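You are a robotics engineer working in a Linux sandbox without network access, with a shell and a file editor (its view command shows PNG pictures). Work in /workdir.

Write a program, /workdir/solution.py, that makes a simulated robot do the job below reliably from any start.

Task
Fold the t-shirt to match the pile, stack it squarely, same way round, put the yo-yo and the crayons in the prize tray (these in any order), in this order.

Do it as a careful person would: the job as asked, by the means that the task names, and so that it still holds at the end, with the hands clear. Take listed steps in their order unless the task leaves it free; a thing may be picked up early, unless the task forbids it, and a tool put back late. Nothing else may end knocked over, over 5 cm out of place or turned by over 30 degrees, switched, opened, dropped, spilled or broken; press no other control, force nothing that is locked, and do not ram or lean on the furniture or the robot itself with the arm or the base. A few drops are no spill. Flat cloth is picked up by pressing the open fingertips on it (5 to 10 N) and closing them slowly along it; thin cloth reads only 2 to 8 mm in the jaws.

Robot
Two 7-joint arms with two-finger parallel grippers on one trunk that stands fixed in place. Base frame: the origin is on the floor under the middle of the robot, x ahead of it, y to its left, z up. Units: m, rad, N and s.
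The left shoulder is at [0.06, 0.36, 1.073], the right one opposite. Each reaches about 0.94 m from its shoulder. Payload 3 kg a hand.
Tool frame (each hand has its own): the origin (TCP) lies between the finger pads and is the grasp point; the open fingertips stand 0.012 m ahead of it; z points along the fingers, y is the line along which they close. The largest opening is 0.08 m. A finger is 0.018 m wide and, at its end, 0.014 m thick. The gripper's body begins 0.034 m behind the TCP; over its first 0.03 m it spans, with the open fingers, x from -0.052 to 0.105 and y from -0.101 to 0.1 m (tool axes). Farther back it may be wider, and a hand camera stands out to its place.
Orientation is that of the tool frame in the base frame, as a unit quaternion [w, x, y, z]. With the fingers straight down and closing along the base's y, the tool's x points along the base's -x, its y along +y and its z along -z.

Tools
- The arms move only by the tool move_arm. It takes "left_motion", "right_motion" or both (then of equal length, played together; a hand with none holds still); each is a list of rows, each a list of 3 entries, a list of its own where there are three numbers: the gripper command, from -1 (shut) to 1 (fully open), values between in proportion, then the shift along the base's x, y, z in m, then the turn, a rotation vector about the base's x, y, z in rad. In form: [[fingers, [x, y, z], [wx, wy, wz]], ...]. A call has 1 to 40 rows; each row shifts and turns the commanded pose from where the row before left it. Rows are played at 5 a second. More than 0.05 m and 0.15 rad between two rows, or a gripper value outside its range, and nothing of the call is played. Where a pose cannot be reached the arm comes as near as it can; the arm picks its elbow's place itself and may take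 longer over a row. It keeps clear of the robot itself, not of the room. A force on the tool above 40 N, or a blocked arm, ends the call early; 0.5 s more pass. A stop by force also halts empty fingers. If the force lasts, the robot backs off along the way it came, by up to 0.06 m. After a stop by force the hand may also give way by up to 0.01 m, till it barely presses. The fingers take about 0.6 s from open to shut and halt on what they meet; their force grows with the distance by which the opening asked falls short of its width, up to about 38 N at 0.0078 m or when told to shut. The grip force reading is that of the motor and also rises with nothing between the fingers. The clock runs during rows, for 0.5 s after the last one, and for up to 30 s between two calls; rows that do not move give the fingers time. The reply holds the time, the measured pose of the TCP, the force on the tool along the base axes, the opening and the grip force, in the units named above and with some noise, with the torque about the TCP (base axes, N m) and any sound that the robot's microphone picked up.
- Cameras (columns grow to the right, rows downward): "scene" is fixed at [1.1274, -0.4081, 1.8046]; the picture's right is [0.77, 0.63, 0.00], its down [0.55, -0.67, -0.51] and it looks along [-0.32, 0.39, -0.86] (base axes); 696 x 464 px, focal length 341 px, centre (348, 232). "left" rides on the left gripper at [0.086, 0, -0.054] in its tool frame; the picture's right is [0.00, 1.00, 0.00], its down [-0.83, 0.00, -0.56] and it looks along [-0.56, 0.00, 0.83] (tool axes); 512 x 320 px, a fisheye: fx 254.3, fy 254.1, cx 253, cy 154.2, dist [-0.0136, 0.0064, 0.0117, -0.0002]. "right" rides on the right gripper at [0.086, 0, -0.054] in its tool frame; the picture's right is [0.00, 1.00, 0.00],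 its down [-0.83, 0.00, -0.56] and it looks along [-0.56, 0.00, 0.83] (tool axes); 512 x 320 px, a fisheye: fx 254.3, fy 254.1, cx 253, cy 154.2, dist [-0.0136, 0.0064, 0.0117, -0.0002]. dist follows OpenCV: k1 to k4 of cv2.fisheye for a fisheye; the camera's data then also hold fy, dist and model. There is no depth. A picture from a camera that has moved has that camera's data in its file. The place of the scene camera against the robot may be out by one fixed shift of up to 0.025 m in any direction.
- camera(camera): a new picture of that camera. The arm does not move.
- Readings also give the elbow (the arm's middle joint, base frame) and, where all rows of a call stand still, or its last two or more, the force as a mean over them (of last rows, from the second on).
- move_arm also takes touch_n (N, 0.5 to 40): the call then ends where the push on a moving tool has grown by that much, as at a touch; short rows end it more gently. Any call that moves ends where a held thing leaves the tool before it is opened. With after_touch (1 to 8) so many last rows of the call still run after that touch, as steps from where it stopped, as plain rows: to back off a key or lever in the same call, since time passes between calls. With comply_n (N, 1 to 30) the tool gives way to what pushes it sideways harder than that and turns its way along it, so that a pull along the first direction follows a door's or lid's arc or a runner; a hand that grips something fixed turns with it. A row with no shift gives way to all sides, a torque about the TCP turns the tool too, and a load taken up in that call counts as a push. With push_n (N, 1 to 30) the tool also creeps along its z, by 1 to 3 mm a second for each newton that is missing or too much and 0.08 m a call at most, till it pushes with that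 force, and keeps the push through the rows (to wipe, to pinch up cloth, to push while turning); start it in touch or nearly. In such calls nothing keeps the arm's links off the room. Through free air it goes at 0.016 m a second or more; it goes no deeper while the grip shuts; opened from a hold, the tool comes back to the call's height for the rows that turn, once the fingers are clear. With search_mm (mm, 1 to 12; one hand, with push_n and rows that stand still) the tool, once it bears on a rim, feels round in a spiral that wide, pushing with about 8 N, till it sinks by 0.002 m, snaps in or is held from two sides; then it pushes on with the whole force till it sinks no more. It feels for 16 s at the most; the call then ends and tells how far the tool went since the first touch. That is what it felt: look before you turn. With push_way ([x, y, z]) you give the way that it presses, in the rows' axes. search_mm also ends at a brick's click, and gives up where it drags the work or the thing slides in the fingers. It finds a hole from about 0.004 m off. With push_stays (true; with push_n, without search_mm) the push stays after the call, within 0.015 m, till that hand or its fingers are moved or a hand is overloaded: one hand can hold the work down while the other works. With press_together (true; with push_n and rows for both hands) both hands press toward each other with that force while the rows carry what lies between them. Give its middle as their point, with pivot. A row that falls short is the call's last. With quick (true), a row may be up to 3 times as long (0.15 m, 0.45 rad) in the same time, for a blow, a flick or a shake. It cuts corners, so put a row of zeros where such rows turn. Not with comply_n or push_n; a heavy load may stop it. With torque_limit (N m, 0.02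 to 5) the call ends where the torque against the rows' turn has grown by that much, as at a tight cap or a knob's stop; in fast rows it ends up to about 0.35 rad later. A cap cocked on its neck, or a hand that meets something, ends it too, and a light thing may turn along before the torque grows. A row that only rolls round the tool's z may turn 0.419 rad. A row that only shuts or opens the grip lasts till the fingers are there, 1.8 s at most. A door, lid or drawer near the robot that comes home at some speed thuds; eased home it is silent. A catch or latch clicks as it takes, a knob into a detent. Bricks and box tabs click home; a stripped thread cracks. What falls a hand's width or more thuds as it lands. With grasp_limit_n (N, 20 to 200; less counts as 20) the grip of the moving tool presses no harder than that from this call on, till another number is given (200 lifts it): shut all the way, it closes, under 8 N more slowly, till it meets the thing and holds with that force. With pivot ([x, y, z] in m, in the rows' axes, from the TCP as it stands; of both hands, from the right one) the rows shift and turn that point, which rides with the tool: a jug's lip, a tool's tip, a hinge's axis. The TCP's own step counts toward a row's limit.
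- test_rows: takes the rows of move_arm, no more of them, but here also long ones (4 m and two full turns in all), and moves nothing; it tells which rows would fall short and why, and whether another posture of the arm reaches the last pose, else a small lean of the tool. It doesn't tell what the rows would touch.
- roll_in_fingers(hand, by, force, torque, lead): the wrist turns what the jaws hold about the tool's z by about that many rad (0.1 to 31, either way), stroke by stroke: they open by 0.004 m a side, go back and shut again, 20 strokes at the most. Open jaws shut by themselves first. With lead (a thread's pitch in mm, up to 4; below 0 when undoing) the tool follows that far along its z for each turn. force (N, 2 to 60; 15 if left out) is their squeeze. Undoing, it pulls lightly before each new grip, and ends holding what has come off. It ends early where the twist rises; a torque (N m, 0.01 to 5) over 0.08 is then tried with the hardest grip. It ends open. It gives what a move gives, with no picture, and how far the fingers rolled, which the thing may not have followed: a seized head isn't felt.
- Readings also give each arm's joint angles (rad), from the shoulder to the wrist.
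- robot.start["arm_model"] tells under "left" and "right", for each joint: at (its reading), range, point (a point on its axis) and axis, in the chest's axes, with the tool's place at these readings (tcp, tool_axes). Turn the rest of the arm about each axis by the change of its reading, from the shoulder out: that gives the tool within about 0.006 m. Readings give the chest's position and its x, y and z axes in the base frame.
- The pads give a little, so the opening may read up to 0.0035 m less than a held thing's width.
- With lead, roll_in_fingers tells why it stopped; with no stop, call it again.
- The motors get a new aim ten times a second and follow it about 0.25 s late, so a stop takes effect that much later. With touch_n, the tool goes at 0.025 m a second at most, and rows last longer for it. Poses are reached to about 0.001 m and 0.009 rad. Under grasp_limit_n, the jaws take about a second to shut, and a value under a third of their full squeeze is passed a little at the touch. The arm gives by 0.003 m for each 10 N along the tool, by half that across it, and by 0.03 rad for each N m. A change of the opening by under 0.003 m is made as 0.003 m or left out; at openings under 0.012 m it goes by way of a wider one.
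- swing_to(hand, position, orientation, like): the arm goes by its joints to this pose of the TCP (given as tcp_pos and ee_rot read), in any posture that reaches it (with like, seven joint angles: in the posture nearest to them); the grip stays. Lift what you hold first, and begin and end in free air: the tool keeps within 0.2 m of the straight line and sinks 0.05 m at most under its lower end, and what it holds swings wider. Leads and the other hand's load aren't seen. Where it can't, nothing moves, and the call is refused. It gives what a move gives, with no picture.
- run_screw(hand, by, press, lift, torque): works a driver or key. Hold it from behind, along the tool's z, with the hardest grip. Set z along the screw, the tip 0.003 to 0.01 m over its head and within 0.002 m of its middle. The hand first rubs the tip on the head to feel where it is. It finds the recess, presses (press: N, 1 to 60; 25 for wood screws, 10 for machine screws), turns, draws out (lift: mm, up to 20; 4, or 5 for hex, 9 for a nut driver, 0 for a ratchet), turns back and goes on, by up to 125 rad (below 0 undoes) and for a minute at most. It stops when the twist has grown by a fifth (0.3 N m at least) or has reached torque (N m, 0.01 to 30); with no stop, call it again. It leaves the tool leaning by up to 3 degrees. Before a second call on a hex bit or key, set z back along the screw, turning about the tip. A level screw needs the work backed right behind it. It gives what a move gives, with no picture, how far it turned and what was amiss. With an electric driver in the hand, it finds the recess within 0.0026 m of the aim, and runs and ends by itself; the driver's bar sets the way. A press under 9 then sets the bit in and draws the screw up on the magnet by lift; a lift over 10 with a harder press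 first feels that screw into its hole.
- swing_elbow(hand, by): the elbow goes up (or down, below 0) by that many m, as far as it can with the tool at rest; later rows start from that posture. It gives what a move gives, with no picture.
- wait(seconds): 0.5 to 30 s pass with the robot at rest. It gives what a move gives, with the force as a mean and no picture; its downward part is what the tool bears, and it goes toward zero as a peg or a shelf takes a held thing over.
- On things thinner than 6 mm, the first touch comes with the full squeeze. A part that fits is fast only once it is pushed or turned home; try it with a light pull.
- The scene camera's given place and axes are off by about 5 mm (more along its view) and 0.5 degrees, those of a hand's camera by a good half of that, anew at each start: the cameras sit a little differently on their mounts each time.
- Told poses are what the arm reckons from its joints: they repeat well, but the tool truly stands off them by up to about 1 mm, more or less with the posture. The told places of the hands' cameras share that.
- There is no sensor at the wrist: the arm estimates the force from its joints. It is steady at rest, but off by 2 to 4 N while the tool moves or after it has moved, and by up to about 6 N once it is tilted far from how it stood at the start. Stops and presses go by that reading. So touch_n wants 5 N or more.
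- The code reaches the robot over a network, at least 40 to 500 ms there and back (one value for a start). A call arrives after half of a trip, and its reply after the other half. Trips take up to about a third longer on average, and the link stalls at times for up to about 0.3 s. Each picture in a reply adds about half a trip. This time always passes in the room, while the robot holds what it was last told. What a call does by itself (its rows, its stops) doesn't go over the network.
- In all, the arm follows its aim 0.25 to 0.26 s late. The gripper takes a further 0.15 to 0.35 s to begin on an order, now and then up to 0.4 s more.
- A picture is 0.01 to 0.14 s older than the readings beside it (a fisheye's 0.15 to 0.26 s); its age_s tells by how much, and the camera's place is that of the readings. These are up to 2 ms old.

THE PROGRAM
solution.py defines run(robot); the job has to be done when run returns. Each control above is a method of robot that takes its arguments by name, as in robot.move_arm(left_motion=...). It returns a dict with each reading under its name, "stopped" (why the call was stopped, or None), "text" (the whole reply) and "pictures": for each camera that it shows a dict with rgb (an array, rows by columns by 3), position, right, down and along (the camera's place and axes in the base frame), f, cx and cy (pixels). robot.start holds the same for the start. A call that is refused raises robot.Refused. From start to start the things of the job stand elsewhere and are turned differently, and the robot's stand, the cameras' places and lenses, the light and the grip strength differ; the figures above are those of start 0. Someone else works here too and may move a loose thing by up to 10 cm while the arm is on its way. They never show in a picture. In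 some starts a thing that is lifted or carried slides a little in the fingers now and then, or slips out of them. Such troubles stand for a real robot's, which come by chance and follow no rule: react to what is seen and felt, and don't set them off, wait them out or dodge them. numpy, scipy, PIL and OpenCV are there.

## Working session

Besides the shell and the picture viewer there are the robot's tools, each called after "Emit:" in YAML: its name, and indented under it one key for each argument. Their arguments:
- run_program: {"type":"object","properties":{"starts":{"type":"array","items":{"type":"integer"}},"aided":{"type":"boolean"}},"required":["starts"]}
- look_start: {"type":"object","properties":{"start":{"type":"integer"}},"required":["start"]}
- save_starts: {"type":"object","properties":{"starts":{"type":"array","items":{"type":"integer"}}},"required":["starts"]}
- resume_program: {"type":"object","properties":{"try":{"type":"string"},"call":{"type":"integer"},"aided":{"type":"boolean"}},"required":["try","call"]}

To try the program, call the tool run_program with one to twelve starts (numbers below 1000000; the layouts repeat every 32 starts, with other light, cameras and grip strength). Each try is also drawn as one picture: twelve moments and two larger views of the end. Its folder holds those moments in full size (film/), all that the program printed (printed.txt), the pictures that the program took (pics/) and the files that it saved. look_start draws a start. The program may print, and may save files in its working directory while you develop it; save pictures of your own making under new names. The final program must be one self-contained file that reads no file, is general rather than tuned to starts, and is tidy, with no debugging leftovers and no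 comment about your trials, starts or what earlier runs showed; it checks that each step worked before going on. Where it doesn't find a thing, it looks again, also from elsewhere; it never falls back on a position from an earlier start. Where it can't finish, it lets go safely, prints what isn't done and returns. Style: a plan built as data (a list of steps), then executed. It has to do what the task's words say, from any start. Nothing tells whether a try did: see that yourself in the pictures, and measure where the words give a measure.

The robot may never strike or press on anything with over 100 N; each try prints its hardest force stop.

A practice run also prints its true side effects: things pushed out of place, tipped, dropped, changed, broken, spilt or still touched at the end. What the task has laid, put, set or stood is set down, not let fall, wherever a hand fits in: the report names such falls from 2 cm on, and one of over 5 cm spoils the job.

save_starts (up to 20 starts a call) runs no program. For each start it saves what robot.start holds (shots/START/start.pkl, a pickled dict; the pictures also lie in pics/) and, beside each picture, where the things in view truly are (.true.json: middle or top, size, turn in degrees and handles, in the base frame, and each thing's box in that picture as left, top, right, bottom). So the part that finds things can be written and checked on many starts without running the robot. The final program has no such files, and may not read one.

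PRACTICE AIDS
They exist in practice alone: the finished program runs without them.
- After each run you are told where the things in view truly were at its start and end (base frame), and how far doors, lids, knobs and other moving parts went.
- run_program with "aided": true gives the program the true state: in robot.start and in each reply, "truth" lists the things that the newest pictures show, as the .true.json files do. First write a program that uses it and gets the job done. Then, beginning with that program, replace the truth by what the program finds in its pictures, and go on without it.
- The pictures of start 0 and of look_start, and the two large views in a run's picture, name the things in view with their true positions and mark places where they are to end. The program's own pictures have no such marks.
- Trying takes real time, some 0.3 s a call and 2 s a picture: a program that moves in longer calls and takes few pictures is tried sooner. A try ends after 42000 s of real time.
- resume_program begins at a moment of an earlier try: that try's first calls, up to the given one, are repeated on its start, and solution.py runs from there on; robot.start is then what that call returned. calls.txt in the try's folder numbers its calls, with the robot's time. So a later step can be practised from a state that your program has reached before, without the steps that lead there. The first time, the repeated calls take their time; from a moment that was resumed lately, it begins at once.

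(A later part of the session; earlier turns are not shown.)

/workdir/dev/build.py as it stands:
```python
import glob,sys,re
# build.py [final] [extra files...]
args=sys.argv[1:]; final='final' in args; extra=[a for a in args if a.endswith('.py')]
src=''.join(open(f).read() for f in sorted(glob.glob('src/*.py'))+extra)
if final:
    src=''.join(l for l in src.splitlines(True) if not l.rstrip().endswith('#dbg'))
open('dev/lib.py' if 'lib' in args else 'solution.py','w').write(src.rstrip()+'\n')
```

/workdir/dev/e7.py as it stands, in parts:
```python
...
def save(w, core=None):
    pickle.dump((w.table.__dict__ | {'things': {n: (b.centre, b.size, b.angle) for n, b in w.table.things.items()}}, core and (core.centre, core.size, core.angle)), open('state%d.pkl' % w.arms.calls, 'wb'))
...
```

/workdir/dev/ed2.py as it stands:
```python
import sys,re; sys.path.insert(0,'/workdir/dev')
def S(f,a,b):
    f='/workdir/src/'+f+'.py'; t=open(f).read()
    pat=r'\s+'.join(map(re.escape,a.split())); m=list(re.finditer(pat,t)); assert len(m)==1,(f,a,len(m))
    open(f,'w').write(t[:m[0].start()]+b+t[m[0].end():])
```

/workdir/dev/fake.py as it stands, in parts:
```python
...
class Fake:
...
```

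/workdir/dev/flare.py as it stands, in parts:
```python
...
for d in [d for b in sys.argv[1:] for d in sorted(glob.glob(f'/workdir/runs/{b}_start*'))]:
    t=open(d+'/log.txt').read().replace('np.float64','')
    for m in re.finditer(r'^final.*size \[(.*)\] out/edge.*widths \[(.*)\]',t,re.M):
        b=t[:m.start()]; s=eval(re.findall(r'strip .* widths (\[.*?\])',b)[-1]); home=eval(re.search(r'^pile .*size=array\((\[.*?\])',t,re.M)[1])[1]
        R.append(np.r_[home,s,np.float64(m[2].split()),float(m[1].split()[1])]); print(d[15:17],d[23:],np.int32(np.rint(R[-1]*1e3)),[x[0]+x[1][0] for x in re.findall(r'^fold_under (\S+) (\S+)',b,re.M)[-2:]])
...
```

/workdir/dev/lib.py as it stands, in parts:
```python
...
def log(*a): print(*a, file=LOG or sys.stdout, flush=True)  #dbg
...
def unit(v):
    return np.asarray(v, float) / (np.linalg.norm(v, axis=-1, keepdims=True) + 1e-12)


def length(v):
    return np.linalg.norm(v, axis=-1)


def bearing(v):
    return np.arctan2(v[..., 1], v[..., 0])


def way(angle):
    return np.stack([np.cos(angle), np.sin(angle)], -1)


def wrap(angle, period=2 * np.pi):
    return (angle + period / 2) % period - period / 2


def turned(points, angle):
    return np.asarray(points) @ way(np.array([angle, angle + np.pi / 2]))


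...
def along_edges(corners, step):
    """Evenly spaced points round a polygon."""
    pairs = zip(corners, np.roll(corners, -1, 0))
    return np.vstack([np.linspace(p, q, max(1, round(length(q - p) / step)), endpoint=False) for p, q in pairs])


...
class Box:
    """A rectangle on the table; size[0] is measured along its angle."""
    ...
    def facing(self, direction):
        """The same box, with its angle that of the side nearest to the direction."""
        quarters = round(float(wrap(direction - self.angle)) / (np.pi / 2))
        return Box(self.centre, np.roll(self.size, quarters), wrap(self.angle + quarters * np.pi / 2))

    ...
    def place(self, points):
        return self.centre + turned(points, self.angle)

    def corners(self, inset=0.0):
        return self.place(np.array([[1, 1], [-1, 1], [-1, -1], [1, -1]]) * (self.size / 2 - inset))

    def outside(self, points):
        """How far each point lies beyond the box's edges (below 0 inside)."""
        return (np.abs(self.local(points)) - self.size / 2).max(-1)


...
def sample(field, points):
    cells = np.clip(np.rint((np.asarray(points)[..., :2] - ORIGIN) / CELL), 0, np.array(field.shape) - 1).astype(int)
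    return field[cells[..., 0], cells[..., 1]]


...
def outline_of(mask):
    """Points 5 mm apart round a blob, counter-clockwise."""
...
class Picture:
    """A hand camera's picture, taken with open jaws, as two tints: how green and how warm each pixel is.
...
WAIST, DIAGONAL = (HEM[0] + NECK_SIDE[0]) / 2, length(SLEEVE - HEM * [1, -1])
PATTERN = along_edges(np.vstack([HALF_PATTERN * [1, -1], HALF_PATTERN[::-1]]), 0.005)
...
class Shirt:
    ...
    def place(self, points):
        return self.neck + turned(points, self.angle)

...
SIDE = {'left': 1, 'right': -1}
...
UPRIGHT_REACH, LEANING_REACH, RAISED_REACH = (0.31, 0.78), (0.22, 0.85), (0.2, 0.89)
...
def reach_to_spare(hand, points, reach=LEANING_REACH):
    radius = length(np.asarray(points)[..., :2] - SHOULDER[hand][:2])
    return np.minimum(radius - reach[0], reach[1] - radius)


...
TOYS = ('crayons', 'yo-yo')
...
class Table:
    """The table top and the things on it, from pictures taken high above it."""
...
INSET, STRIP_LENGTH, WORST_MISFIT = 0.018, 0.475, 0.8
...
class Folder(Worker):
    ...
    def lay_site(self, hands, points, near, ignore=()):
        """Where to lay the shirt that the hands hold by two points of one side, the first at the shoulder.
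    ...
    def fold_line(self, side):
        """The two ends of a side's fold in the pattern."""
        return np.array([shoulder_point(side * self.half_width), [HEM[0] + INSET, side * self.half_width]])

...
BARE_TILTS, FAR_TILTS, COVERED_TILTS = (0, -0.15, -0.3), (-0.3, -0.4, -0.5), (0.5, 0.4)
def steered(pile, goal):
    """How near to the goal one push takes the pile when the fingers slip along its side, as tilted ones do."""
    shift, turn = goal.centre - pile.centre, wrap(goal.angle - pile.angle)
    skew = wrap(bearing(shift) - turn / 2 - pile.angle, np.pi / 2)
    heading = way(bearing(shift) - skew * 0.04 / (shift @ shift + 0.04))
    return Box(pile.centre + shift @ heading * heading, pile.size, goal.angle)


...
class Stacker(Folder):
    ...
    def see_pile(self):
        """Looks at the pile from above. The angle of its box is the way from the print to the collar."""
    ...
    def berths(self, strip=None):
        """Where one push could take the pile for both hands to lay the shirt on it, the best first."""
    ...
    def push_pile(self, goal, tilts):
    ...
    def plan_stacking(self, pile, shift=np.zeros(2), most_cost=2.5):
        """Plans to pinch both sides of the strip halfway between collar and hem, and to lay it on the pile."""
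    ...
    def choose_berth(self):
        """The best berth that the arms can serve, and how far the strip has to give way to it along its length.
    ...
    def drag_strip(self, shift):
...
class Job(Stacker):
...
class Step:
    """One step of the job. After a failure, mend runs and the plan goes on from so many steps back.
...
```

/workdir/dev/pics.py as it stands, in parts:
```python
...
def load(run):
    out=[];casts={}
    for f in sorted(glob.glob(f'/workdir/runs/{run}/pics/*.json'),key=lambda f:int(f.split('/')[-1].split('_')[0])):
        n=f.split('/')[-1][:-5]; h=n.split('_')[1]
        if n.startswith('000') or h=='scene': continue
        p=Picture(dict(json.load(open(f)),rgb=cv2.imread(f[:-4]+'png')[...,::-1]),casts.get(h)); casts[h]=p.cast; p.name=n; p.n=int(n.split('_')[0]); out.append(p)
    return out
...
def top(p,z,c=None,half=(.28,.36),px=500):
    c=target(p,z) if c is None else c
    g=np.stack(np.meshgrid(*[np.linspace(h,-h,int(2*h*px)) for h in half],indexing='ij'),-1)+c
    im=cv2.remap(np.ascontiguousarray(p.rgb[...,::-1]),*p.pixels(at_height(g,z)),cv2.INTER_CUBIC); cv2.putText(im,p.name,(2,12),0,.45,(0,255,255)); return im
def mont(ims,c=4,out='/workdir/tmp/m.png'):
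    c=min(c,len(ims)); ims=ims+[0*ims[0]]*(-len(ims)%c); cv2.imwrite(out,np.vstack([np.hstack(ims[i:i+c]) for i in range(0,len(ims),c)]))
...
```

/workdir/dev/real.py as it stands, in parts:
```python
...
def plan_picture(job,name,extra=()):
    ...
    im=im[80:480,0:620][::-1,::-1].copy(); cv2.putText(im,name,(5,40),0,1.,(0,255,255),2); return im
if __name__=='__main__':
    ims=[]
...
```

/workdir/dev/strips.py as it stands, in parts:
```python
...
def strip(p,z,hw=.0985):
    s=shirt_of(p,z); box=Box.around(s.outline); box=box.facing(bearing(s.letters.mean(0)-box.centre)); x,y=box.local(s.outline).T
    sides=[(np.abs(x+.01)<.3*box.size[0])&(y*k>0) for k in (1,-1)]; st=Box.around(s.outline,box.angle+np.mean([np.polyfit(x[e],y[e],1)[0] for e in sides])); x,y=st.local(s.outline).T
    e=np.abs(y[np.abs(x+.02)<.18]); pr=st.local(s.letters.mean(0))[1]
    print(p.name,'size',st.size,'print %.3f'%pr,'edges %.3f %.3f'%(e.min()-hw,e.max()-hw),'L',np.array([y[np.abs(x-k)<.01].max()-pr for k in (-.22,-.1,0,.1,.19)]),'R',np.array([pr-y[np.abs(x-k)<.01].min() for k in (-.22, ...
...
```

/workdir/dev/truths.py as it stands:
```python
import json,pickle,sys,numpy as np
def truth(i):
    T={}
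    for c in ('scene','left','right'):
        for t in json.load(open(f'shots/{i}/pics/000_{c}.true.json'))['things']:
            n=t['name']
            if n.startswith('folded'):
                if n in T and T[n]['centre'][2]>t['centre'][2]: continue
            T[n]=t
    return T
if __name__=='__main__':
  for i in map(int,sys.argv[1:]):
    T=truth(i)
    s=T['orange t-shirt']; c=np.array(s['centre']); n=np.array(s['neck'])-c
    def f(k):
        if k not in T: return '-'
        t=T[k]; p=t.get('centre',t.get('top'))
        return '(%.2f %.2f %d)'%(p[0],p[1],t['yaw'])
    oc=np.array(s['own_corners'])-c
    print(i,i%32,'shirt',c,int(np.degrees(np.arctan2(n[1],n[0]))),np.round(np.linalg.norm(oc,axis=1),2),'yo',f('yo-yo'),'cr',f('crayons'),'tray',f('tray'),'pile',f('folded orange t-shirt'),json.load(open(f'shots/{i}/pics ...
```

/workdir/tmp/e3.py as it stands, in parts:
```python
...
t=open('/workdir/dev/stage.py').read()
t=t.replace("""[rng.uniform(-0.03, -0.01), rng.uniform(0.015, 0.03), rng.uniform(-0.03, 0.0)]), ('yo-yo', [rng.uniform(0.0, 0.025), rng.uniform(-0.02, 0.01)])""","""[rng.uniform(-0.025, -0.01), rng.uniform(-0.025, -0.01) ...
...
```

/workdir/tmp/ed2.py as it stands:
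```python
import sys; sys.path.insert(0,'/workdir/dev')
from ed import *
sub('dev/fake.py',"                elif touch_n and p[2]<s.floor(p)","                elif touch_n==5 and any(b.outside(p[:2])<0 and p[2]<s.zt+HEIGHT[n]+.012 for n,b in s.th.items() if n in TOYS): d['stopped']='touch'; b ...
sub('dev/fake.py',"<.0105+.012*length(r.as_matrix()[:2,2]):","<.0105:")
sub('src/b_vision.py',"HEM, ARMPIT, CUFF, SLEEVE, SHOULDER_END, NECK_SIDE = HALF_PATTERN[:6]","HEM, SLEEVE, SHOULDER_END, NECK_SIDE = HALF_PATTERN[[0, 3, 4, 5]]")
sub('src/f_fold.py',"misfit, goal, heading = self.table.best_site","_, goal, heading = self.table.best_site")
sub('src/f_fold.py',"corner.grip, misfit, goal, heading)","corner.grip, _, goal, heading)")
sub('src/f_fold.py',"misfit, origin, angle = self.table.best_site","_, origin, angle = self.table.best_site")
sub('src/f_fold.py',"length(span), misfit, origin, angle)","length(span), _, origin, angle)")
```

```bash
cd /workdir; for s in 416 418 226 400 272 1008 1040 360 40; do echo == $s; grep "^berth\|plan_lay\|^push\|^pile\|^final\|   strip\|drag_str" runs/054_start$s/log.txt | sed 's/Box(centre=array//; s/size=array//; s/angle=np.float64//; s/np.float64//g; s/\(\.[0-9][0-9][0-9]\)[0-9]*/\1/g' | cut -c1-150; done; cat dev/fin.py; python3 dev/fin.py 054
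```

```text
== 416
pile ([ 0.406, -0.893]), ([0.231, 0.209]), (-0.138))
berth ([ 0.426, -0.373]), ([0.231, 0.209]), (0.011))
plan_lay ('right', 'left') 0.599 [ 0.475 -0.495] -1.555 [-1.    -0.016]
   strip ([ 0.479, -0.278]), ([0.484, 0.215]), (-1.612)) widths [(0.215), (0.205), (0.193), (0.193), (0.195)] print [ 0.237 -0.002] 0.094 0.107
berth ([ 0.426, -0.433]), ([0.231, 0.209]), (0.311)) [0.01 0.24] [(1.0), (0.96), (1.03), (1.05), (0.98), (1.02), (1.05)]
111 drag_strip t=280.4 r=1462 l [ 0.497  0.179  0.756 -0.036  0.002  0.004] F[0.5, -0.9, -1.0] w2.3 q[ 0.1  0.5  0.2  2.4 -0.4  0.3  0.7]  
push right [ 0.384 -1.005  0.749  1.387  0.     0.   ] [ 0.455 -0.543  0.749  1.837 -0.     0.   ]
pile ([ 0.413, -0.434]), ([0.231, 0.207]), (0.332))
final [0.231 0.207] [-0.112 -0.101] [0.136 0.115] size [0.247 0.218] out/edge/mid/turn [0.004 0.021 0.01  0.05 ] widths [0.198 0.213 0.216]
push right [ 0.384 -0.325  0.751  1.948  0.184 -0.465] [ 0.438 -0.783  0.751  1.477 -0.047 -0.498]
final [ 0.002 -0.   ] 0.018 size [0.249 0.217]
== 418
pile ([ 0.341, -0.855]), ([0.232, 0.21 ]), (-0.002))
berth ([ 0.421, -0.375]), ([0.232, 0.21 ]), (-0.002))
plan_lay ('right', 'left') 0.609 [ 0.49 -0.48] -1.528 [-0.999 -0.043]
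   strip ([ 0.489, -0.257]), ([0.489, 0.222]), (-1.534)) widths [(0.217), (0.208), (0.198), (0.2), (0.206)] print [ 0.239 -0.001] 0.096 0.11
berth ([ 0.401, -0.455]), ([0.232, 0.21 ]), (0.297)) [-0.007  0.2  ] [(0.96), (0.97), (1.02), (1.07), (0.96), (1.02), (1.05)]
106 drag_strip t=284.4 r=1189 l [ 0.474  0.163  0.76   0.036 -0.004  0.002] F[0.1, 0.1, -1.6] w4.0 q[ 0.1  0.5  0.2  2.5 -0.4  0.2  0.8]  
push right [ 0.315 -0.969  0.753  1.524  0.     0.   ] [ 0.41  -0.572  0.753  1.824 -0.     0.   ]
pile ([ 0.38 , -0.457]), ([0.232, 0.209]), (0.349))
final [0.232 0.209] [-0.12  -0.108] [0.12  0.115] size [0.24  0.223] out/edge/mid/turn [0.006 0.011 0.013 0.016] widths [0.204 0.212 0.222]
push right [ 0.371 -0.34   0.755  1.965  0.192 -0.462] [ 0.395 -0.742  0.755  1.614  0.021 -0.5  ]
final [ 0.041 -0.004] 0.022 size [0.24  0.222]
final [ 0.041 -0.004] 0.022 size [0.24  0.222]
final [ 0.041 -0.004] 0.021 size [0.24  0.222]
final [ 0.041 -0.004] 0.022 size [0.24  0.222]
final [ 0.041 -0.004] 0.022 size [0.24  0.222]
== 226
pile ([ 0.38 , -0.911]), ([0.235, 0.213]), (-0.002))
berth ([ 0.42 , -0.371]), ([0.235, 0.213]), (-0.002))
== 400
pile ([ 0.468, -0.996]), ([0.236, 0.211]), (0.164))
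berth None
plan_lay ('right', 'left') 0.503 [ 0.46  -0.555] -1.644 [-0.997  0.073]
   strip ([ 0.478, -0.307]), ([0.494, 0.221]), (-1.689)) widths [(0.22), (0.204), (0.199), (0.2), (0.207)] print [0.242 0.004] 0.097 0.11
push right [ 0.447 -1.116  0.759  1.691  0.06  -0.496] [ 0.426 -0.987  0.759  1.691  0.06  -0.496]
pile ([ 0.456, -0.873]), ([0.235, 0.212]), (0.030))
berth ([ 0.396, -0.433]), ([0.235, 0.212]), (0.180)) [0.032 0.268] [(1.01), (0.99), (1.04)]
110 drag_strip t=292.9 r=1079 l [ 0.536  0.183  0.76  -0.122 -0.004  0.002] F[-0.8, -0.8, -1.5] w2.5 q[-0.2  0.6  0.5  2.3 -0.7  0.4  0.7]  
pile ([ 0.459, -0.871]), ([0.232, 0.212]), (0.0))
berth ([ 0.419, -0.451]), ([0.232, 0.212]), (0.3)) [0.032 0.268] [(0.99), (0.97), (1.04), (1.16)]
pile ([ 0.456, -0.873]), ([0.235, 0.212]), (0.030))
berth ([ 0.396, -0.433]), ([0.235, 0.212]), (0.180)) [0.032 0.268] [(1.01), (0.99), (1.04)]
push right [ 0.444 -0.758  0.755  1.646  0.038 -0.499] [ 0.441 -0.884  0.755  1.781  0.104 -0.489]
pile ([ 0.472, -0.991]), ([0.235, 0.211]), (0.155))
== 272
pile ([ 0.474, -0.996]), ([0.233, 0.206]), (0.167))
berth None
plan_lay ('right', 'left') 0.588 [ 0.46 -0.57] -1.647 [-0.997  0.077]
   strip ([ 0.479, -0.327]), ([0.482, 0.207]), (-1.704)) widths [(0.205), (0.192), (0.182), (0.195), (0.203)] print [0.236 0.003] 0.085 0.103
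push right [ 0.453 -1.114  0.757  1.694  0.061 -0.496] [ 0.431 -0.985  0.757  1.694  0.061 -0.496]
pile ([ 0.459, -0.871]), ([0.23 , 0.209]), (0.101))
berth ([ 0.399, -0.451]), ([0.23 , 0.209]), (0.251)) [0.036 0.268] [(1.08), (0.98), (1.13)]
140 drag_strip t=377.6 r=1234 l [ 0.544  0.157  0.758 -0.134 -0.    -0.004] F[-0.8, 0.1, -0.9] w3.5 q[ 0.2  0.6  0.2  2.3 -0.2  0.3  0.4]  
push right [ 0.469 -0.984  0.752  1.627 -0.     0.   ] [ 0.426 -0.561  0.752  1.777 -0.     0.   ]
pile ([ 0.398, -0.447]), ([0.229, 0.206]), (0.275))
pile ([ 0.399, -0.449]), ([0.23 , 0.206]), (0.296))
pile ([ 0.399, -0.449]), ([0.229, 0.206]), (0.289))
push right [ 0.369 -0.341  0.753  1.905  0.164 -0.472] [ 0.463 -0.885  0.753  1.784  0.106 -0.489]
pile ([ 0.477, -0.997]), ([0.23 , 0.207]), (0.167))
== 1008
pile ([ 0.471, -0.998]), ([0.234, 0.208]), (0.165))
berth None
plan_lay ('right', 'left') 0.584 [ 0.46 -0.57] -1.648 [-0.997  0.078]
   strip ([ 0.478, -0.348]), ([0.489, 0.204]), (-1.662)) widths [(0.203), (0.197), (0.195), (0.194), (0.2)] print [0.24  0.001] 0.095 0.102
push right [ 0.45  -1.116  0.756  1.691  0.06  -0.496] [ 0.428 -0.988  0.756  1.691  0.06  -0.496]
pile ([ 0.454, -0.876]), ([0.232, 0.211]), (0.121))
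berth ([ 0.394, -0.476]), ([0.232, 0.211]), (0.271)) [0.026 0.279] [(1.04)]
109 drag_strip t=346.0 r=1316 l [ 0.523  0.151  0.755 -0.088 -0.008  0.002] F[0.1, -1.4, 0.6] w2.2 q[ 0.2  0.5  0.2  2.3 -0.3  0.3  0.6]  
push right [ 0.466 -0.99   0.75   1.647 -0.     0.   ] [ 0.423 -0.587  0.75   1.797 -0.     0.   ]
pile ([ 0.395, -0.477]), ([0.231, 0.208]), (0.297))
pile ([ 0.394, -0.478]), ([0.231, 0.209]), (0.299))
pile ([ 0.394, -0.478]), ([0.231, 0.208]), (0.301))
push right [ 0.386 -0.361  0.752  1.917  0.17  -0.47 ] [ 0.484 -0.881  0.752  1.781  0.105 -0.489]
pile ([ 0.496, -0.997]), ([0.232, 0.208]), (0.163))
== 1040
pile ([ 0.47 , -0.995]), ([0.238, 0.213]), (0.151))
berth None
plan_lay ('right', 'left') 0.550 [ 0.595 -0.48 ] -1.047 [-0.866 -0.5  ]
   strip ([ 0.471, -0.248]), ([0.487, 0.208]), (-1.128)) widths [(0.207), (0.2), (0.198), (0.2), (0.2)] print [ 0.239 -0.005] 0.095 0.104
push right [ 0.448 -1.115  0.758  1.677  0.053 -0.497] [ 0.429 -0.986  0.758  1.677  0.053 -0.497]
pile ([ 0.457, -0.869]), ([0.236, 0.215]), (0.066))
berth ([ 0.437, -0.449]), ([0.236, 0.215]), (0.366)) [-0.086  0.181] [(0.93)]
116 drag_strip t=331.9 r=1251 l [ 0.292  0.13   0.759 -2.7    0.001  0.006] F[0.6, 0.1, 0.3] w2.3 q[ 0.7  0.3 -0.   2.9 -0.5 -0.  -1.5]  
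pile ([ 0.457, -0.869]), ([0.236, 0.215]), (0.060))
berth ([ 0.437, -0.449]), ([0.236, 0.215]), (0.360)) [-0.086  0.181] [(0.93)]
pile ([ 0.457, -0.869]), ([0.236, 0.215]), (0.065))
berth ([ 0.437, -0.449]), ([0.236, 0.215]), (0.365)) [-0.086  0.181] [(0.93)]
push right [ 0.444 -0.753  0.754  1.681  0.055 -0.497] [ 0.448 -0.88   0.754  1.767  0.098 -0.49 ]
pile ([ 0.474, -0.989]), ([0.236, 0.212]), (0.140))
== 360
pile ([ 0.493, -0.905]), ([0.229, 0.205]), (0.299))
berth ([ 0.433, -0.425]), ([0.229, 0.205]), (0.299))
plan_lay ('right', 'left') 0.411 [ 0.52  -0.465] -1.531 [-0.999 -0.039]
   strip ([ 0.506, -0.232]), ([0.477, 0.21 ]), (-1.588)) widths [(0.2), (0.195), (0.188), (0.199), (0.21)] print [0.233 0.012] 0.091 0.105
berth ([ 0.433, -0.425]), ([0.229, 0.205]), (0.299)) [0.004 0.2  ] [(0.92), (0.9), (1.02), (0.94), (0.98), (1.0), (0.97), (1.01), (1.03)]
120 drag_strip t=323.9 r=1293 l [ 0.513  0.182  0.764 -0.018 -0.006  0.002] F[-1.3, -1.4, 0.6] w4.1 q[ 0.1  0.5  0.3  2.4 -0.4  0.3  0.6]  
push right [ 0.509 -1.017  0.759  1.825  0.038 -0.145] [ 0.449 -0.537  0.759  1.825  0.038 -0.145]
pile ([ 0.419, -0.419]), ([0.228, 0.205]), (0.329))
final [0.228 0.205] [-0.114 -0.103] [0.123 0.105] size [0.237 0.208] out/edge/mid/turn [ 0.003  0.009  0.009 -0.003] widths [0.197 0.203 0.206]
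push right [ 0.384 -0.314  0.76   1.945  0.183 -0.465] [ 0.472 -0.797  0.76   1.915  0.169 -0.471]
final [ 0.01  -0.002] 0.014 size [0.237 0.208]
== 40
pile ([ 0.542, -0.857]), ([0.233, 0.208]), (0.311))
berth ([ 0.482, -0.397]), ([0.233, 0.208]), (0.311))
plan_lay ('right', 'left') 0.420 [ 0.565 -0.42 ] -1.536 [-0.999 -0.034]
   strip ([ 0.544, -0.181]), ([0.488, 0.209]), (-1.593)) widths [(0.207), (0.2), (0.196), (0.198), (0.208)] print [0.239 0.006] 0.096 0.104
berth ([ 0.482, -0.397]), ([0.233, 0.208]), (0.311)) [0.005 0.2  ] [(0.88), (0.88), (0.97), (0.92), (0.96), (0.99), (0.95), (0.99), (1.01)]
101 drag_strip t=312.2 r=1250 l [ 0.554  0.238  0.76  -0.022  0.     0.004] F[-0.8, -0.2, -0.2] w2.3 q[-0.2  0.6  0.4  2.3 -0.5  0.4  0.6]  
push right [ 0.558 -0.97   0.753  1.837  0.04  -0.145] [ 0.498 -0.51   0.753  1.837  0.04  -0.145]
pile ([ 0.47 , -0.401]), ([0.232, 0.208]), (0.340))
final [0.232 0.208] [-0.118 -0.111] [0.124 0.103] size [0.242 0.214] out/edge/mid/turn [ 0.001  0.008  0.004 -0.016] widths [0.202 0.213 0.213]
push right [ 0.433 -0.294  0.754  1.957  0.188 -0.463] [ 0.52  -0.747  0.754  1.927  0.175 -0.469]
final [0.038 0.009] -0.008 size [0.242 0.215]
"""fin.py batch [starts]: the stacked shirt from above, in the pile's axes (white box = pile)"""
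import sys,glob,re,pickle
sys.path.insert(0,'/workdir/dev')
from lib import *
ims=[]
for d in ([f'/workdir/runs/{sys.argv[1]}_start{s}' for s in sys.argv[2:]] or sorted(glob.glob(f'/workdir/runs/{sys.argv[1]}_start*'))):
    t=open(d+'/log.txt').read()
    for m in re.finditer(r'^final.*out/edge',t,re.M):
        b=t[:m.start()]; n=re.findall(r'p\d\d\d_\w+',b)[-1]; z=float(re.search(r'table z (\S+)',t)[1])
        pile=eval(re.findall(r'^pile (.*)',b,re.M)[-1],{'Box':Box,'array':np.array,'np':np})
        p=Picture(pickle.load(open(f'{d}/{n}.pkl','rb'))); g=np.linspace(.15,-.15,330)
        pts=pile.place(np.stack(np.meshgrid(g,g,indexing='ij'),-1))
        im=cv2.remap(np.ascontiguousarray(p.rgb[...,::-1]),*p.pixels(at_height(pts,z+.06)),cv2.INTER_CUBIC)
        h=np.int32(pile.size[::-1]/2*1100); cv2.rectangle(im,tuple((165-h).tolist()),tuple((165+h).tolist()),(255,255,255),1)
        cv2.putText(im,d.split('start')[1],(2,12),0,.45,(0,255,255)); ims.append(im)
c=min(4,len(ims)); ims+=[0*ims[0]]*(-len(ims)%c); cv2.imwrite('/workdir/tmp/m.png',np.vstack([np.hstack(ims[i:i+c]) for i in range(0,len(ims),c)]))
```

View /workdir/tmp/m.png

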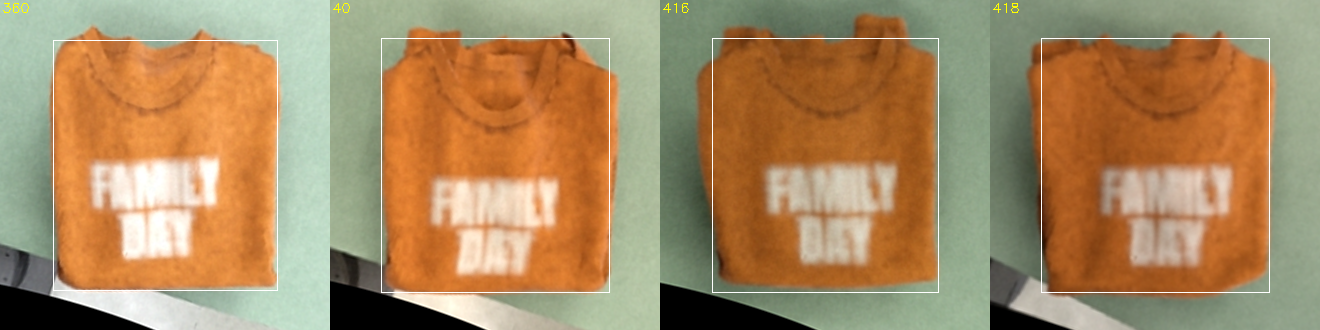

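```bash
cd /workdir && cat > dev/ret.py <<'E'
import sys,glob,re; sys.path.insert(0,'/workdir/dev')
from lib import *
R=[]
for d in sorted(glob.glob('runs/04[2468]_*')+glob.glob('runs/05[4-9]_*')):
    try: L=open(d+'/log.txt').read().split('\n')
    except OSError: continue
    home=pile=None; back=False; errs=[]; n=0
    for l in L:
        if l.startswith('pile Box'):
            b=eval(l[5:],{'Box':Box,'array':np.array,'np':np}); home=home or b
            if not back: pile=b
            else: errs.append(b.centre-home.centre)
        if l.startswith('STEP slide the pile back'): back=True
        if back and l.startswith('push'): n+=1; 
        if back and n==1 and l.startswith('push'): P=np.array(re.findall(r'-?\d+\.\d*',l),float)
        if back and l.startswith('final'): errs.append(np.array(re.search(r'\[(.*?)\]',l)[1].split(),float))
    if n and errs:
        sh=home.centre-pile.centre; turn=wrap(home.angle-pile.angle); skew=wrap(bearing(sh)-turn/2-pile.angle,np.pi/2); N=turned(unit(sh),np.pi/2)
        R.append((length(sh),skew,turn,(steered(pile,home).centre-home.centre)@N,errs[0]@N,errs[0]@unit(sh),length(errs[-1]),n,pile.centre[0],int(d.split('start')[1])))
R=np.array(sorted(R)); np.save('tmp/ret.npy',R)
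print('   len  skew  turn  plan  side  along last  n  x start')
for r in R[R[:,0]>.2]: print(' '.join('%6.3f'%v for v in r[:7]),int(r[7]),'%.2f'%r[8],int(r[9]))
s=R[R[:,0]<=.2]; print(len(s),np.abs(s[:,4:7]).max(0))
E
python3 dev/ret.py; cat > tmp/a.py <<'E'
import sys,glob,pickle; sys.path.insert(0,'/workdir/dev')
from real import *
ims=[]
for st in (416,418,272,1040):
    d=f'runs/054_start{st}'; t=open(d+'/log.txt').read(); z=float(re.search(r'table z (\S+)',t)[1])
    P=[Picture(pickle.load(open(f,'rb'))) for f in sorted(glob.glob(d+'/p0*.pkl'))[:4]]; T=Table(P,z)
    n=re.findall(r'p\d\d\d_\w+',t[t.index('drag_strip'):])[0]; p=Picture(pickle.load(open(f'{d}/{n}.pkl','rb'))); p.name=str(st)
    c=np.array([.45,-.15]); im=top(p,z,c,(.3,.28),600)
    for q in outline_of(T.top): cv2.circle(im,np.int32((np.array([.3,.28])-(q-c))*600)[::-1].tolist(),0,(0,0,255),-1)
    ims.append(im)
mont(ims,4)
E
python3 tmp/a.py
```

```text
   len  skew  turn  plan  side  along last  n  x start
 0.203 -0.098 -0.327  0.010  0.015 -0.000  0.015 1 0.55 407
 0.209 -0.064 -0.593  0.006  0.017  0.005  0.018 1 0.58 408
 0.211 -0.004 -0.464  0.000  0.006 -0.002  0.007 1 0.46 291
 0.229  0.025 -0.326 -0.002  0.003  0.002  0.004 1 0.46 259
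 0.229 -0.048 -0.141  0.005  0.015  0.001  0.015 1 0.48 283
 0.250 -0.025 -0.180  0.002  0.014  0.000  0.014 1 0.53 287
 0.281 -0.151 -0.158  0.014  0.017  0.004  0.018 1 0.42 282
 0.330 -0.028 -0.033  0.002  0.001  0.002  0.003 1 0.46 293
 0.357 -0.075 -0.173  0.006  0.006  0.001  0.006 1 0.50 289
 0.400 -0.271 -0.352  0.022  0.041 -0.000  0.041 1 0.38 418
 0.459 -0.112 -0.471  0.008  0.002 -0.000  0.002 1 0.41 416
 0.462 -0.170 -0.029  0.012  0.039 -0.003  0.039 1 0.47 40
 0.468 -0.166 -0.021  0.012  0.009 -0.001  0.009 1 0.42 264
 0.492 -0.163 -0.030  0.011  0.010  0.003  0.010 1 0.42 360
 0.526 -0.086 -0.135  0.006  0.025  0.003  0.025 1 0.39 1008
 0.552 -0.092 -0.122  0.006  0.003  0.001  0.003 1 0.40 272
32 [0.023 0.013 0.023]
```

View /workdir/tmp/m.png

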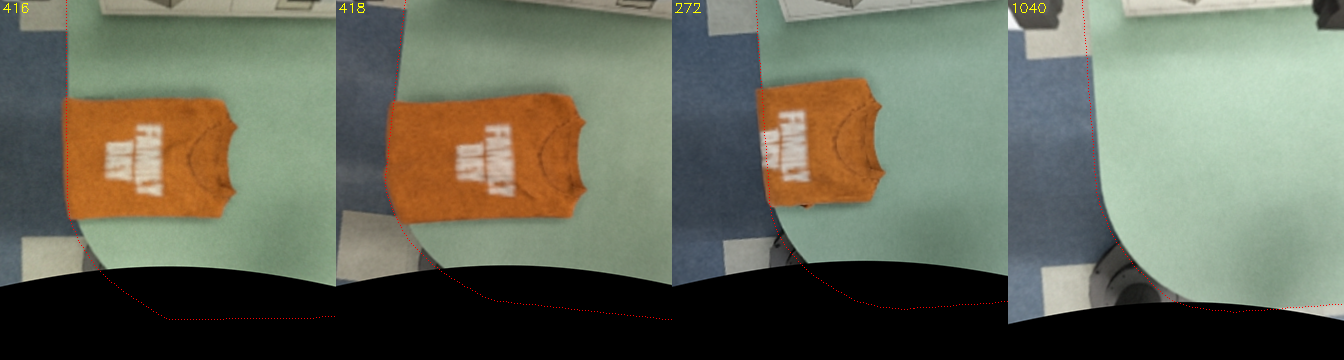

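```bash
cd /workdir && python3 - <<'E'
import sys; sys.path.insert(0,'dev')
from ed2 import S
S('g_stack','heading = way(bearing(shift) - skew * 0.04 / (shift @ shift + 0.04))','heading = way(bearing(shift) - skew * max(1 - length(shift) / 0.4, -0.1))')
S('g_stack','''def draw_pile_in(self):
        """A pile that lies too far off for upright fingers is first drawn a little nearer by slanting ones."""
        pile = self.table.things['pile']
        if not self.berth and self.strip.outside(pile.centre) > 0.34:
            face = pile.facing(bearing(self.strip.centre - pile.centre))
            self.push_pile(Box(face.place([0.13, 0]), pile.size, pile.angle), FAR_TILTS)
            self.see_pile()

    def fetch_pile(self):
        self.draw_pile_in()''','''def fetch_pile(self):''')
S('g_stack','''self.berth = next(self.berths(), None)
        log('berth', self.berth)  #dbg''','''self.berth = next(self.berths(), None)
        log('berth', self.berth)  #dbg

    def draw_pile_in(self):
        """A pile that lies too far off for upright fingers is drawn a little nearer by slanting ones."""
        pile = self.home
        if not self.berth and max(reach_to_spare(hand, pile.corners(), UPRIGHT_REACH).min() for hand in SIDE) < 0:
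            face = pile.facing(bearing(-pile.centre))
            self.push_pile(Box(face.place([0.13, 0]), pile.size, pile.angle), FAR_TILTS)
            self.see_pile()
            self.berth = next(self.berths(), None)
            log('berth', self.berth)  #dbg''')
S('i_plan',"""Step('choose where to spread the shirt',""","""Step('bring the pile within reach', Job.draw_pile_in, tries=1),
    Step('choose where to spread the shirt',""")
S('h_toys','(self.berth or Box(area.centre, self.home.size, 0)).corners()]))','(self.berth or self.home).corners()]))')
S('g_stack','''for distance in np.unique(np.clip(distances + waist_from_edge - 0.04, 0, distances).round(2)):''','''for distance in sorted({0, *distances[safe][::4], *distances[safe][-5::2]}):''')
S('g_stack','''distances, waist = np.arange(0, 0.3, 0.04), strip.centre + away * (STRIP_LENGTH - strip.size[0]) / 2
        waist_from_edge = sample(self.table.from_edge, waist + np.outer(distances, away))''','''distances, waist = np.arange(0, 0.27, 0.01), strip.centre + away * (STRIP_LENGTH - strip.size[0]) / 2
        safe = sample(self.table.from_edge, waist + np.outer(distances, away)) > 0.07''')
S('g_stack','''bother = distance and distance + 0.06 + 3 * on_toys''','''near_edge = max(0, 0.13 - sample(self.table.from_edge, waist + distance * away))
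            bother = distance and distance + 0.06 + 3 * (on_toys + near_edge)''')
S('g_stack','One end may hang over the table\'s edge."""','One end may hang over the table\'s edge, but not so far that it draws the rest after it."""')
S('g_stack','''route = [np.r_[end + share * (shift + 0.01 * unit(shift)), up, 0]
                 for share, up in''','''route = [np.r_[end + share * shift, up, 0] for share, up in''')
E
python3 dev/build.py lib >/dev/null; cat >> dev/real.py <<'E'
def dstate(run,st):
    import glob
    d='/workdir/runs/'+run; t=open(d+'/log.txt').read(); z=float(re.search(r'table z (\S+)',t)[1]); P=[];casts={}
    for f in sorted(glob.glob(d+'/p0*.pkl'))[:5]:
        h=f[:-4].split('_')[-1]; p=Picture(pickle.load(open(f,'rb')),casts.get(h)); casts[h]=p.cast; P.append(p)
    job=Job(Fake(st)); job.table=Table(P[:4],z); job.table.pile_height=.041; E=lambda s:eval(s,{'Box':Box,'array':np.array,'np':np})
    job.piles=[E(l) for l in re.findall(r'^pile (.*)',t,re.M)]; job.strips=[E(l) for l in re.findall(r'strip (Box.*) widths',t)]
    job.home=job.table.things['pile']=job.piles[0]; job.half_width=job.home.size[1]/2-.0055
    return job
E
python3 - <<'E'
t=open('/workdir/dev/real.py').read(); a=t.index("if __name__"); b=t.index('def dstate'); open('/workdir/dev/real.py','w').write(t[:a]+t[b:])
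E
cat > tmp/a.py <<'E'
import sys,time; sys.path.insert(0,'/workdir/dev')
from real import *
from multiprocessing import Pool
def one(st):
    job=dstate('054_start%d'%st,400); out=[st]
    if st in (400,272,1008,1040): job.table.things['pile']=job.piles[1]
    job.berth=next(job.berths(),None)
    m,neck,a=job.lay_site(('right','left'),job.fold_line(-1),job.home.centre,TOYS); out+=[round(m,2),neck,round(a,2)]
    b,job.berth=job.berth,None; out+=[round(job.lay_site(('right','left'),job.fold_line(-1),job.home.centre,TOYS)[0],2)]; job.berth=b
    for n,p in zip(TOYS,([.72,-.62],[.8,-.62])): job.table.things[n].centre=np.array(p)
    job.strip=job.strips[0] if job.strips and st!=1040 else Box(neck+WAIST*way(a),np.array([.485,.21]),a)
    job.shirt=type('S',(),{'outline':along_edges(job.strip.corners(),.005)}); job.table.things['shirt']=job.strip; lib.log=lambda *a:0
    try:
        t=time.time(); job.berth,sh=job.choose_berth(); job.strip.centre=job.strip.centre+sh; out+=[job.berth.centre,round(job.berth.angle,2),sh,sample(job.table.from_edge,job.strip.centre),round(time.time()-t)]
    except Trouble as e: out+=[e]
    return out,plan_picture(job,str(st),[neck+turned(PATTERN,a)])[:,:500]
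with Pool(2) as p: R=p.map(one,(416,418,226,400,272,1008,1040,360,40))
for r in R: print(*r[0])
mont([cv2.resize(r[1],None,fx=.8,fy=.8,interpolation=cv2.INTER_AREA) for r in R],3)
E
OMP_NUM_THREADS=1 python3 tmp/a.py | cut -c1-220; cat > tmp/b.py <<'E'
import sys,pickle; sys.path.insert(0,'/workdir/dev')
import lib; from lib import *
import fake
for s in (97,225):
    job=pickle.load(open('tmp/f_start%d/job.pkl'%s,'rb')); print(job.berth,job.lay_site(('right','left'),job.fold_line(-1),job.home.centre,TOYS))
E
python3 tmp/b.py; grep -l "^berth None" tmp/f_start*/log.txt runs/04[2-9]*/log.txt | tr '\n' ' '
```

```text
416 0.6 [ 0.475 -0.495] 4.73 0.42 [ 0.386 -0.473] 0.16 [0.008 0.19 ] 0.107499994 2
418 0.62 [ 0.49 -0.48] 4.76 0.44 [ 0.401 -0.455] 0.3 [-0.007  0.2  ] 0.102992244 2
226 0.96 [ 0.52 -0.54] 4.75 0.72 [ 0.42  -0.471] 0.3 [-0.009  0.23 ] 0.06799225 2
400 0.76 [ 0.46 -0.54] 4.64 0.51 [ 0.396 -0.473] 0.18 [0.027 0.228] 0.0634845 2
272 0.83 [ 0.475 -0.54 ] 4.64 0.59 [ 0.379 -0.471] 0.1 [0.031 0.228] 0.074999996 2
1008 0.85 [ 0.475 -0.54 ] 4.63 0.59 there is no room for the pile where both hands reach
1040 0.77 [ 0.565 -0.495] 5.09 0.57 there is no room for the pile where both hands reach
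360 0.42 [ 0.52  -0.465] 4.75 0.3 [ 0.433 -0.465] 0.3 [0.003 0.16 ] 0.1475 2
40 0.43 [ 0.565 -0.42 ] 4.75 0.31 [ 0.482 -0.417] 0.31 [0.004 0.16 ] 0.145 2
None (np.float64(1.1371722430996485), array([0.46 , 0.285]), np.float64(5.1089803088079195))
None (np.float64(1.1408822293103185), array([0.46 , 0.285]), np.float64(5.111945206049505))
tmp/f_start1008/log.txt tmp/f_start101/log.txt tmp/f_start225/log.txt tmp/f_start321/log.txt tmp/f_start353/log.txt tmp/f_start97/log.txt 
```

View /workdir/tmp/m.png

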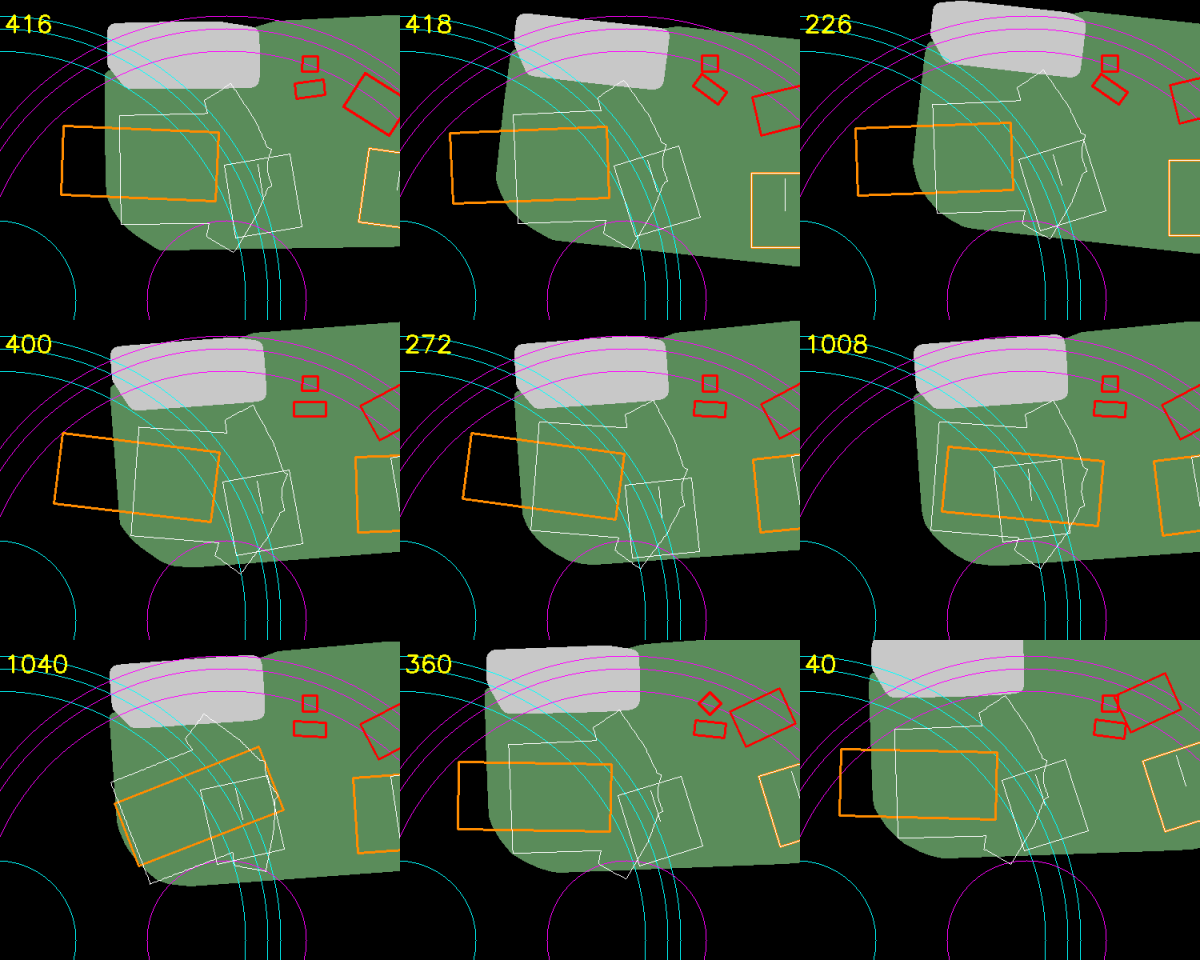

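```bash
cd /workdir && python3 - <<'E'
import sys; sys.path.insert(0,'dev')
from ed2 import S
S('g_stack','np.arange(0, 0.27, 0.01)','np.arange(0, 0.3, 0.01)')
S('f_fold','''return np.minimum(0.5 * along + 0.5 * np.maximum(along - 0.17, 0), 0.5 * aside + 60 * aside ** 2)''','''far_and_askew = 12 * np.maximum(along - 0.17, 0) * (angle - angles[0]) ** 2
            return np.minimum(0.5 * along + far_and_askew, 0.5 * aside + 60 * aside ** 2)''')
S('f_fold','0.018, 0.475, 0.8','0.018, 0.475, 1.0')
S('g_stack','misfit > WORST_MISFIT - 0.1','misfit > 0.7 * WORST_MISFIT')
E
python3 dev/build.py lib >/dev/null; OMP_NUM_THREADS=1 python3 tmp/a.py | cut -c1-220;  OMP_NUM_THREADS=1 python3 dev/t_fake.py 1008 226 97 2| cut -c1-200
```

```text
416 0.55 [ 0.475 -0.495] 4.73 0.42 [ 0.386 -0.473] 0.16 [0.008 0.19 ] 0.107499994 2
418 0.57 [ 0.46  -0.495] 4.61 0.44 [ 0.401 -0.455] 0.3 [-0.007  0.2  ] 0.102992244 2
226 0.91 [ 0.49 -0.54] 4.6 0.72 [ 0.42  -0.471] 0.3 [0.025 0.229] 0.06696899 2
400 0.73 [ 0.46  -0.555] 4.64 0.51 [ 0.396 -0.473] 0.18 [0.027 0.228] 0.0634845 2
272 0.79 [ 0.505 -0.54 ] 4.79 0.59 [ 0.379 -0.471] 0.1 [0.031 0.228] 0.074999996 2
1008 0.8 [ 0.49 -0.57] 4.78 0.59 there is no room for the pile where both hands reach
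1040 0.73 [ 0.49  -0.555] 4.79 0.57 there is no room for the pile where both hands reach
360 0.4 [ 0.52  -0.465] 4.75 0.3 [ 0.433 -0.465] 0.3 [0.003 0.16 ] 0.1475 2
40 0.41 [ 0.565 -0.435] 4.75 0.31 [ 0.482 -0.417] 0.31 [0.004 0.16 ] 0.145 2
1008 30s sim502 cr17 yr17 diag flat!leaf side strip one!edge turned cr17 cr21 cr25 yr21 toys2 off[0.013 0.006] All done.
226 26s sim454 cr17 yr17 diag flat side strip one!edge turned cr17 cr21 yr21 toys2 off[0.014 0.005] All done.
97 4s sim62  toys0 off[0.05  0.656] Trouble: there is no room within reach to spread the shirt|Not done: choose where to spread the shirt; move the toys out of the way; lay the shirt flat; fold its si
2 24s sim418 cr17 yr17 diag flat side strip one turned cr21 yr21 toys2 off[0.013 0.006] All done.
```

```bash
cd /workdir && cat > tmp/c.py <<'E'
import sys,time; sys.path.insert(0,'/workdir/dev')
from real import *
for st in (1008,1040,400,272):
    job=dstate('054_start%d'%st,400); job.table.things['pile']=job.piles[1]
    job.berth=next(job.berths(),None)
    m,neck,a=job.lay_site(('right','left'),job.fold_line(-1),job.home.centre,TOYS)
    for n,p in zip(TOYS,([.72,-.62],[.8,-.62])): job.table.things[n].centre=np.array(p)
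    s=job.strip=Box(neck+WAIST*way(a),np.array([.485,.21]),a)
    job.shirt=type('S',(),{'outline':along_edges(job.strip.corners(),.005)}); job.table.things['shirt']=job.strip; lib.log=lambda *a:0
    for d in np.arange(.18,.3,.01):
        m=Box(s.centre-d*way(a),s.size,a); e=sample(job.table.from_edge,m.centre)
        if not .05<e<.1: continue
        B=list(islice(job.berths(m),3)); r=[]
        for b in B:
            for c in (1,1.6,2.5,None):
                try: job.plan_stacking(b,-d*way(a),c or 0); break
                except Trouble: pass
            r.append((b.centre.round(2).tolist(),round(float(b.angle),2),c))
        print(st,round(d,2),e,r)
E
OMP_NUM_THREADS=1 python3 tmp/c.py
```

```text
1008 0.21 0.095 []
1008 0.22 0.085 []
1008 0.23 0.074999996 []
1008 0.24 0.065 []
1008 0.25 0.055 [([0.39, -0.48], 0.27, 1), ([0.41, -0.48], 0.27, 1)]
1040 0.21 0.09446899 []
1040 0.22 0.08446899 []
1040 0.23 0.07397675 []
1040 0.24 0.06397675 [([0.4, -0.47], 0.22, 1), ([0.42, -0.47], 0.22, 1), ([0.4, -0.45], 0.07, 1)]
1040 0.25 0.05397675 [([0.4, -0.47], 0.22, 1), ([0.42, -0.47], 0.22, 1), ([0.42, -0.47], 0.37, 1)]
400 0.21 0.0925 []
400 0.22 0.082499996 []
400 0.23 0.0725 [([0.4, -0.47], 0.18, 1)]
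400 0.24 0.0625 [([0.4, -0.47], 0.18, 1), ([0.38, -0.45], 0.03, 1)]
400 0.25 0.0525 [([0.42, -0.45], 0.18, 1), ([0.4, -0.45], 0.18, 1), ([0.42, -0.47], 0.33, 1)]
272 0.18 0.095 []
272 0.19 0.085 []
272 0.2 0.074999996 []
272 0.21 0.065 [([0.38, -0.47], 0.1, 1)]
272 0.22 0.055 [([0.4, -0.47], 0.25, 1), ([0.42, -0.47], 0.25, 1), ([0.38, -0.47], 0.1, 1)]
```

```bash
cd /workdir && python3 - <<'E'
import sys; sys.path.insert(0,'dev')
from ed2 import S
S('g_stack','waist + np.outer(distances, away)) > 0.07','waist + np.outer(distances, away)) > 0.05')
S('g_stack','''One end may hang over the table's edge, but not so far that it draws the rest after it."""''','''One end may hang over the table's edge as long as the waist stays on top."""''')
S('g_stack','''def fetch_pile(self):
        berth, shift = self.choose_berth()
        if shift.any():
            self.drag_strip(shift)''','''def fetch_pile(self):
        """The strip goes over the table's edge in two steps: a long end that swings down draws the rest after it."""
        berth, shift = self.choose_berth()
        last_step = min(0.07, length(shift)) * (sample(self.table.from_edge, self.strip.centre + shift) < 0.11)
        for distance in (length(shift) - last_step, last_step):
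            if distance:
                self.drag_strip(distance * unit(shift))''')
E
python3 dev/build.py lib >/dev/null; OMP_NUM_THREADS=1 python3 tmp/a.py | cut -c1-220;  OMP_NUM_THREADS=1 python3 dev/t_fake.py 1008 226 | cut -c1-200; python3 dev/build.py
```

```text
416 0.55 [ 0.475 -0.495] 4.73 0.42 [ 0.426 -0.473] 0.31 [0.008 0.2  ] 0.0975 2
418 0.57 [ 0.46  -0.495] 4.61 0.44 [ 0.401 -0.455] 0.3 [-0.007  0.2  ] 0.102992244 2
226 0.91 [ 0.49 -0.54] 4.6 0.72 [ 0.42  -0.471] 0.3 [0.025 0.229] 0.06696899 2
400 0.73 [ 0.46  -0.555] 4.64 0.51 [ 0.396 -0.473] 0.18 [0.027 0.228] 0.0634845 2
272 0.79 [ 0.505 -0.54 ] 4.79 0.59 [ 0.399 -0.471] 0.25 [0.033 0.248] 0.05549225 2
1008 0.8 [ 0.49 -0.57] 4.78 0.59 [ 0.394 -0.476] 0.27 [0.026 0.279] 0.047461245 2
1040 0.73 [ 0.49  -0.555] 4.79 0.57 [ 0.397 -0.469] 0.22 [-0.018  0.239] 0.06397675 2
360 0.4 [ 0.52  -0.465] 4.75 0.3 [ 0.433 -0.465] 0.3 [0.003 0.16 ] 0.1475 3
40 0.41 [ 0.565 -0.435] 4.75 0.31 [ 0.482 -0.417] 0.31 [0.004 0.16 ] 0.145 2
1008 29s sim514 cr17 yr17 diag flat!leaf side strip one!edge one!edge turned cr17 cr21 cr25 yr21 toys2 off[0.014 0.005] All done.
226 25s sim470 cr17 yr17 diag flat side strip one!edge one!edge turned cr17 cr21 yr21 toys2 off[0.014 0.005] All done.
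```

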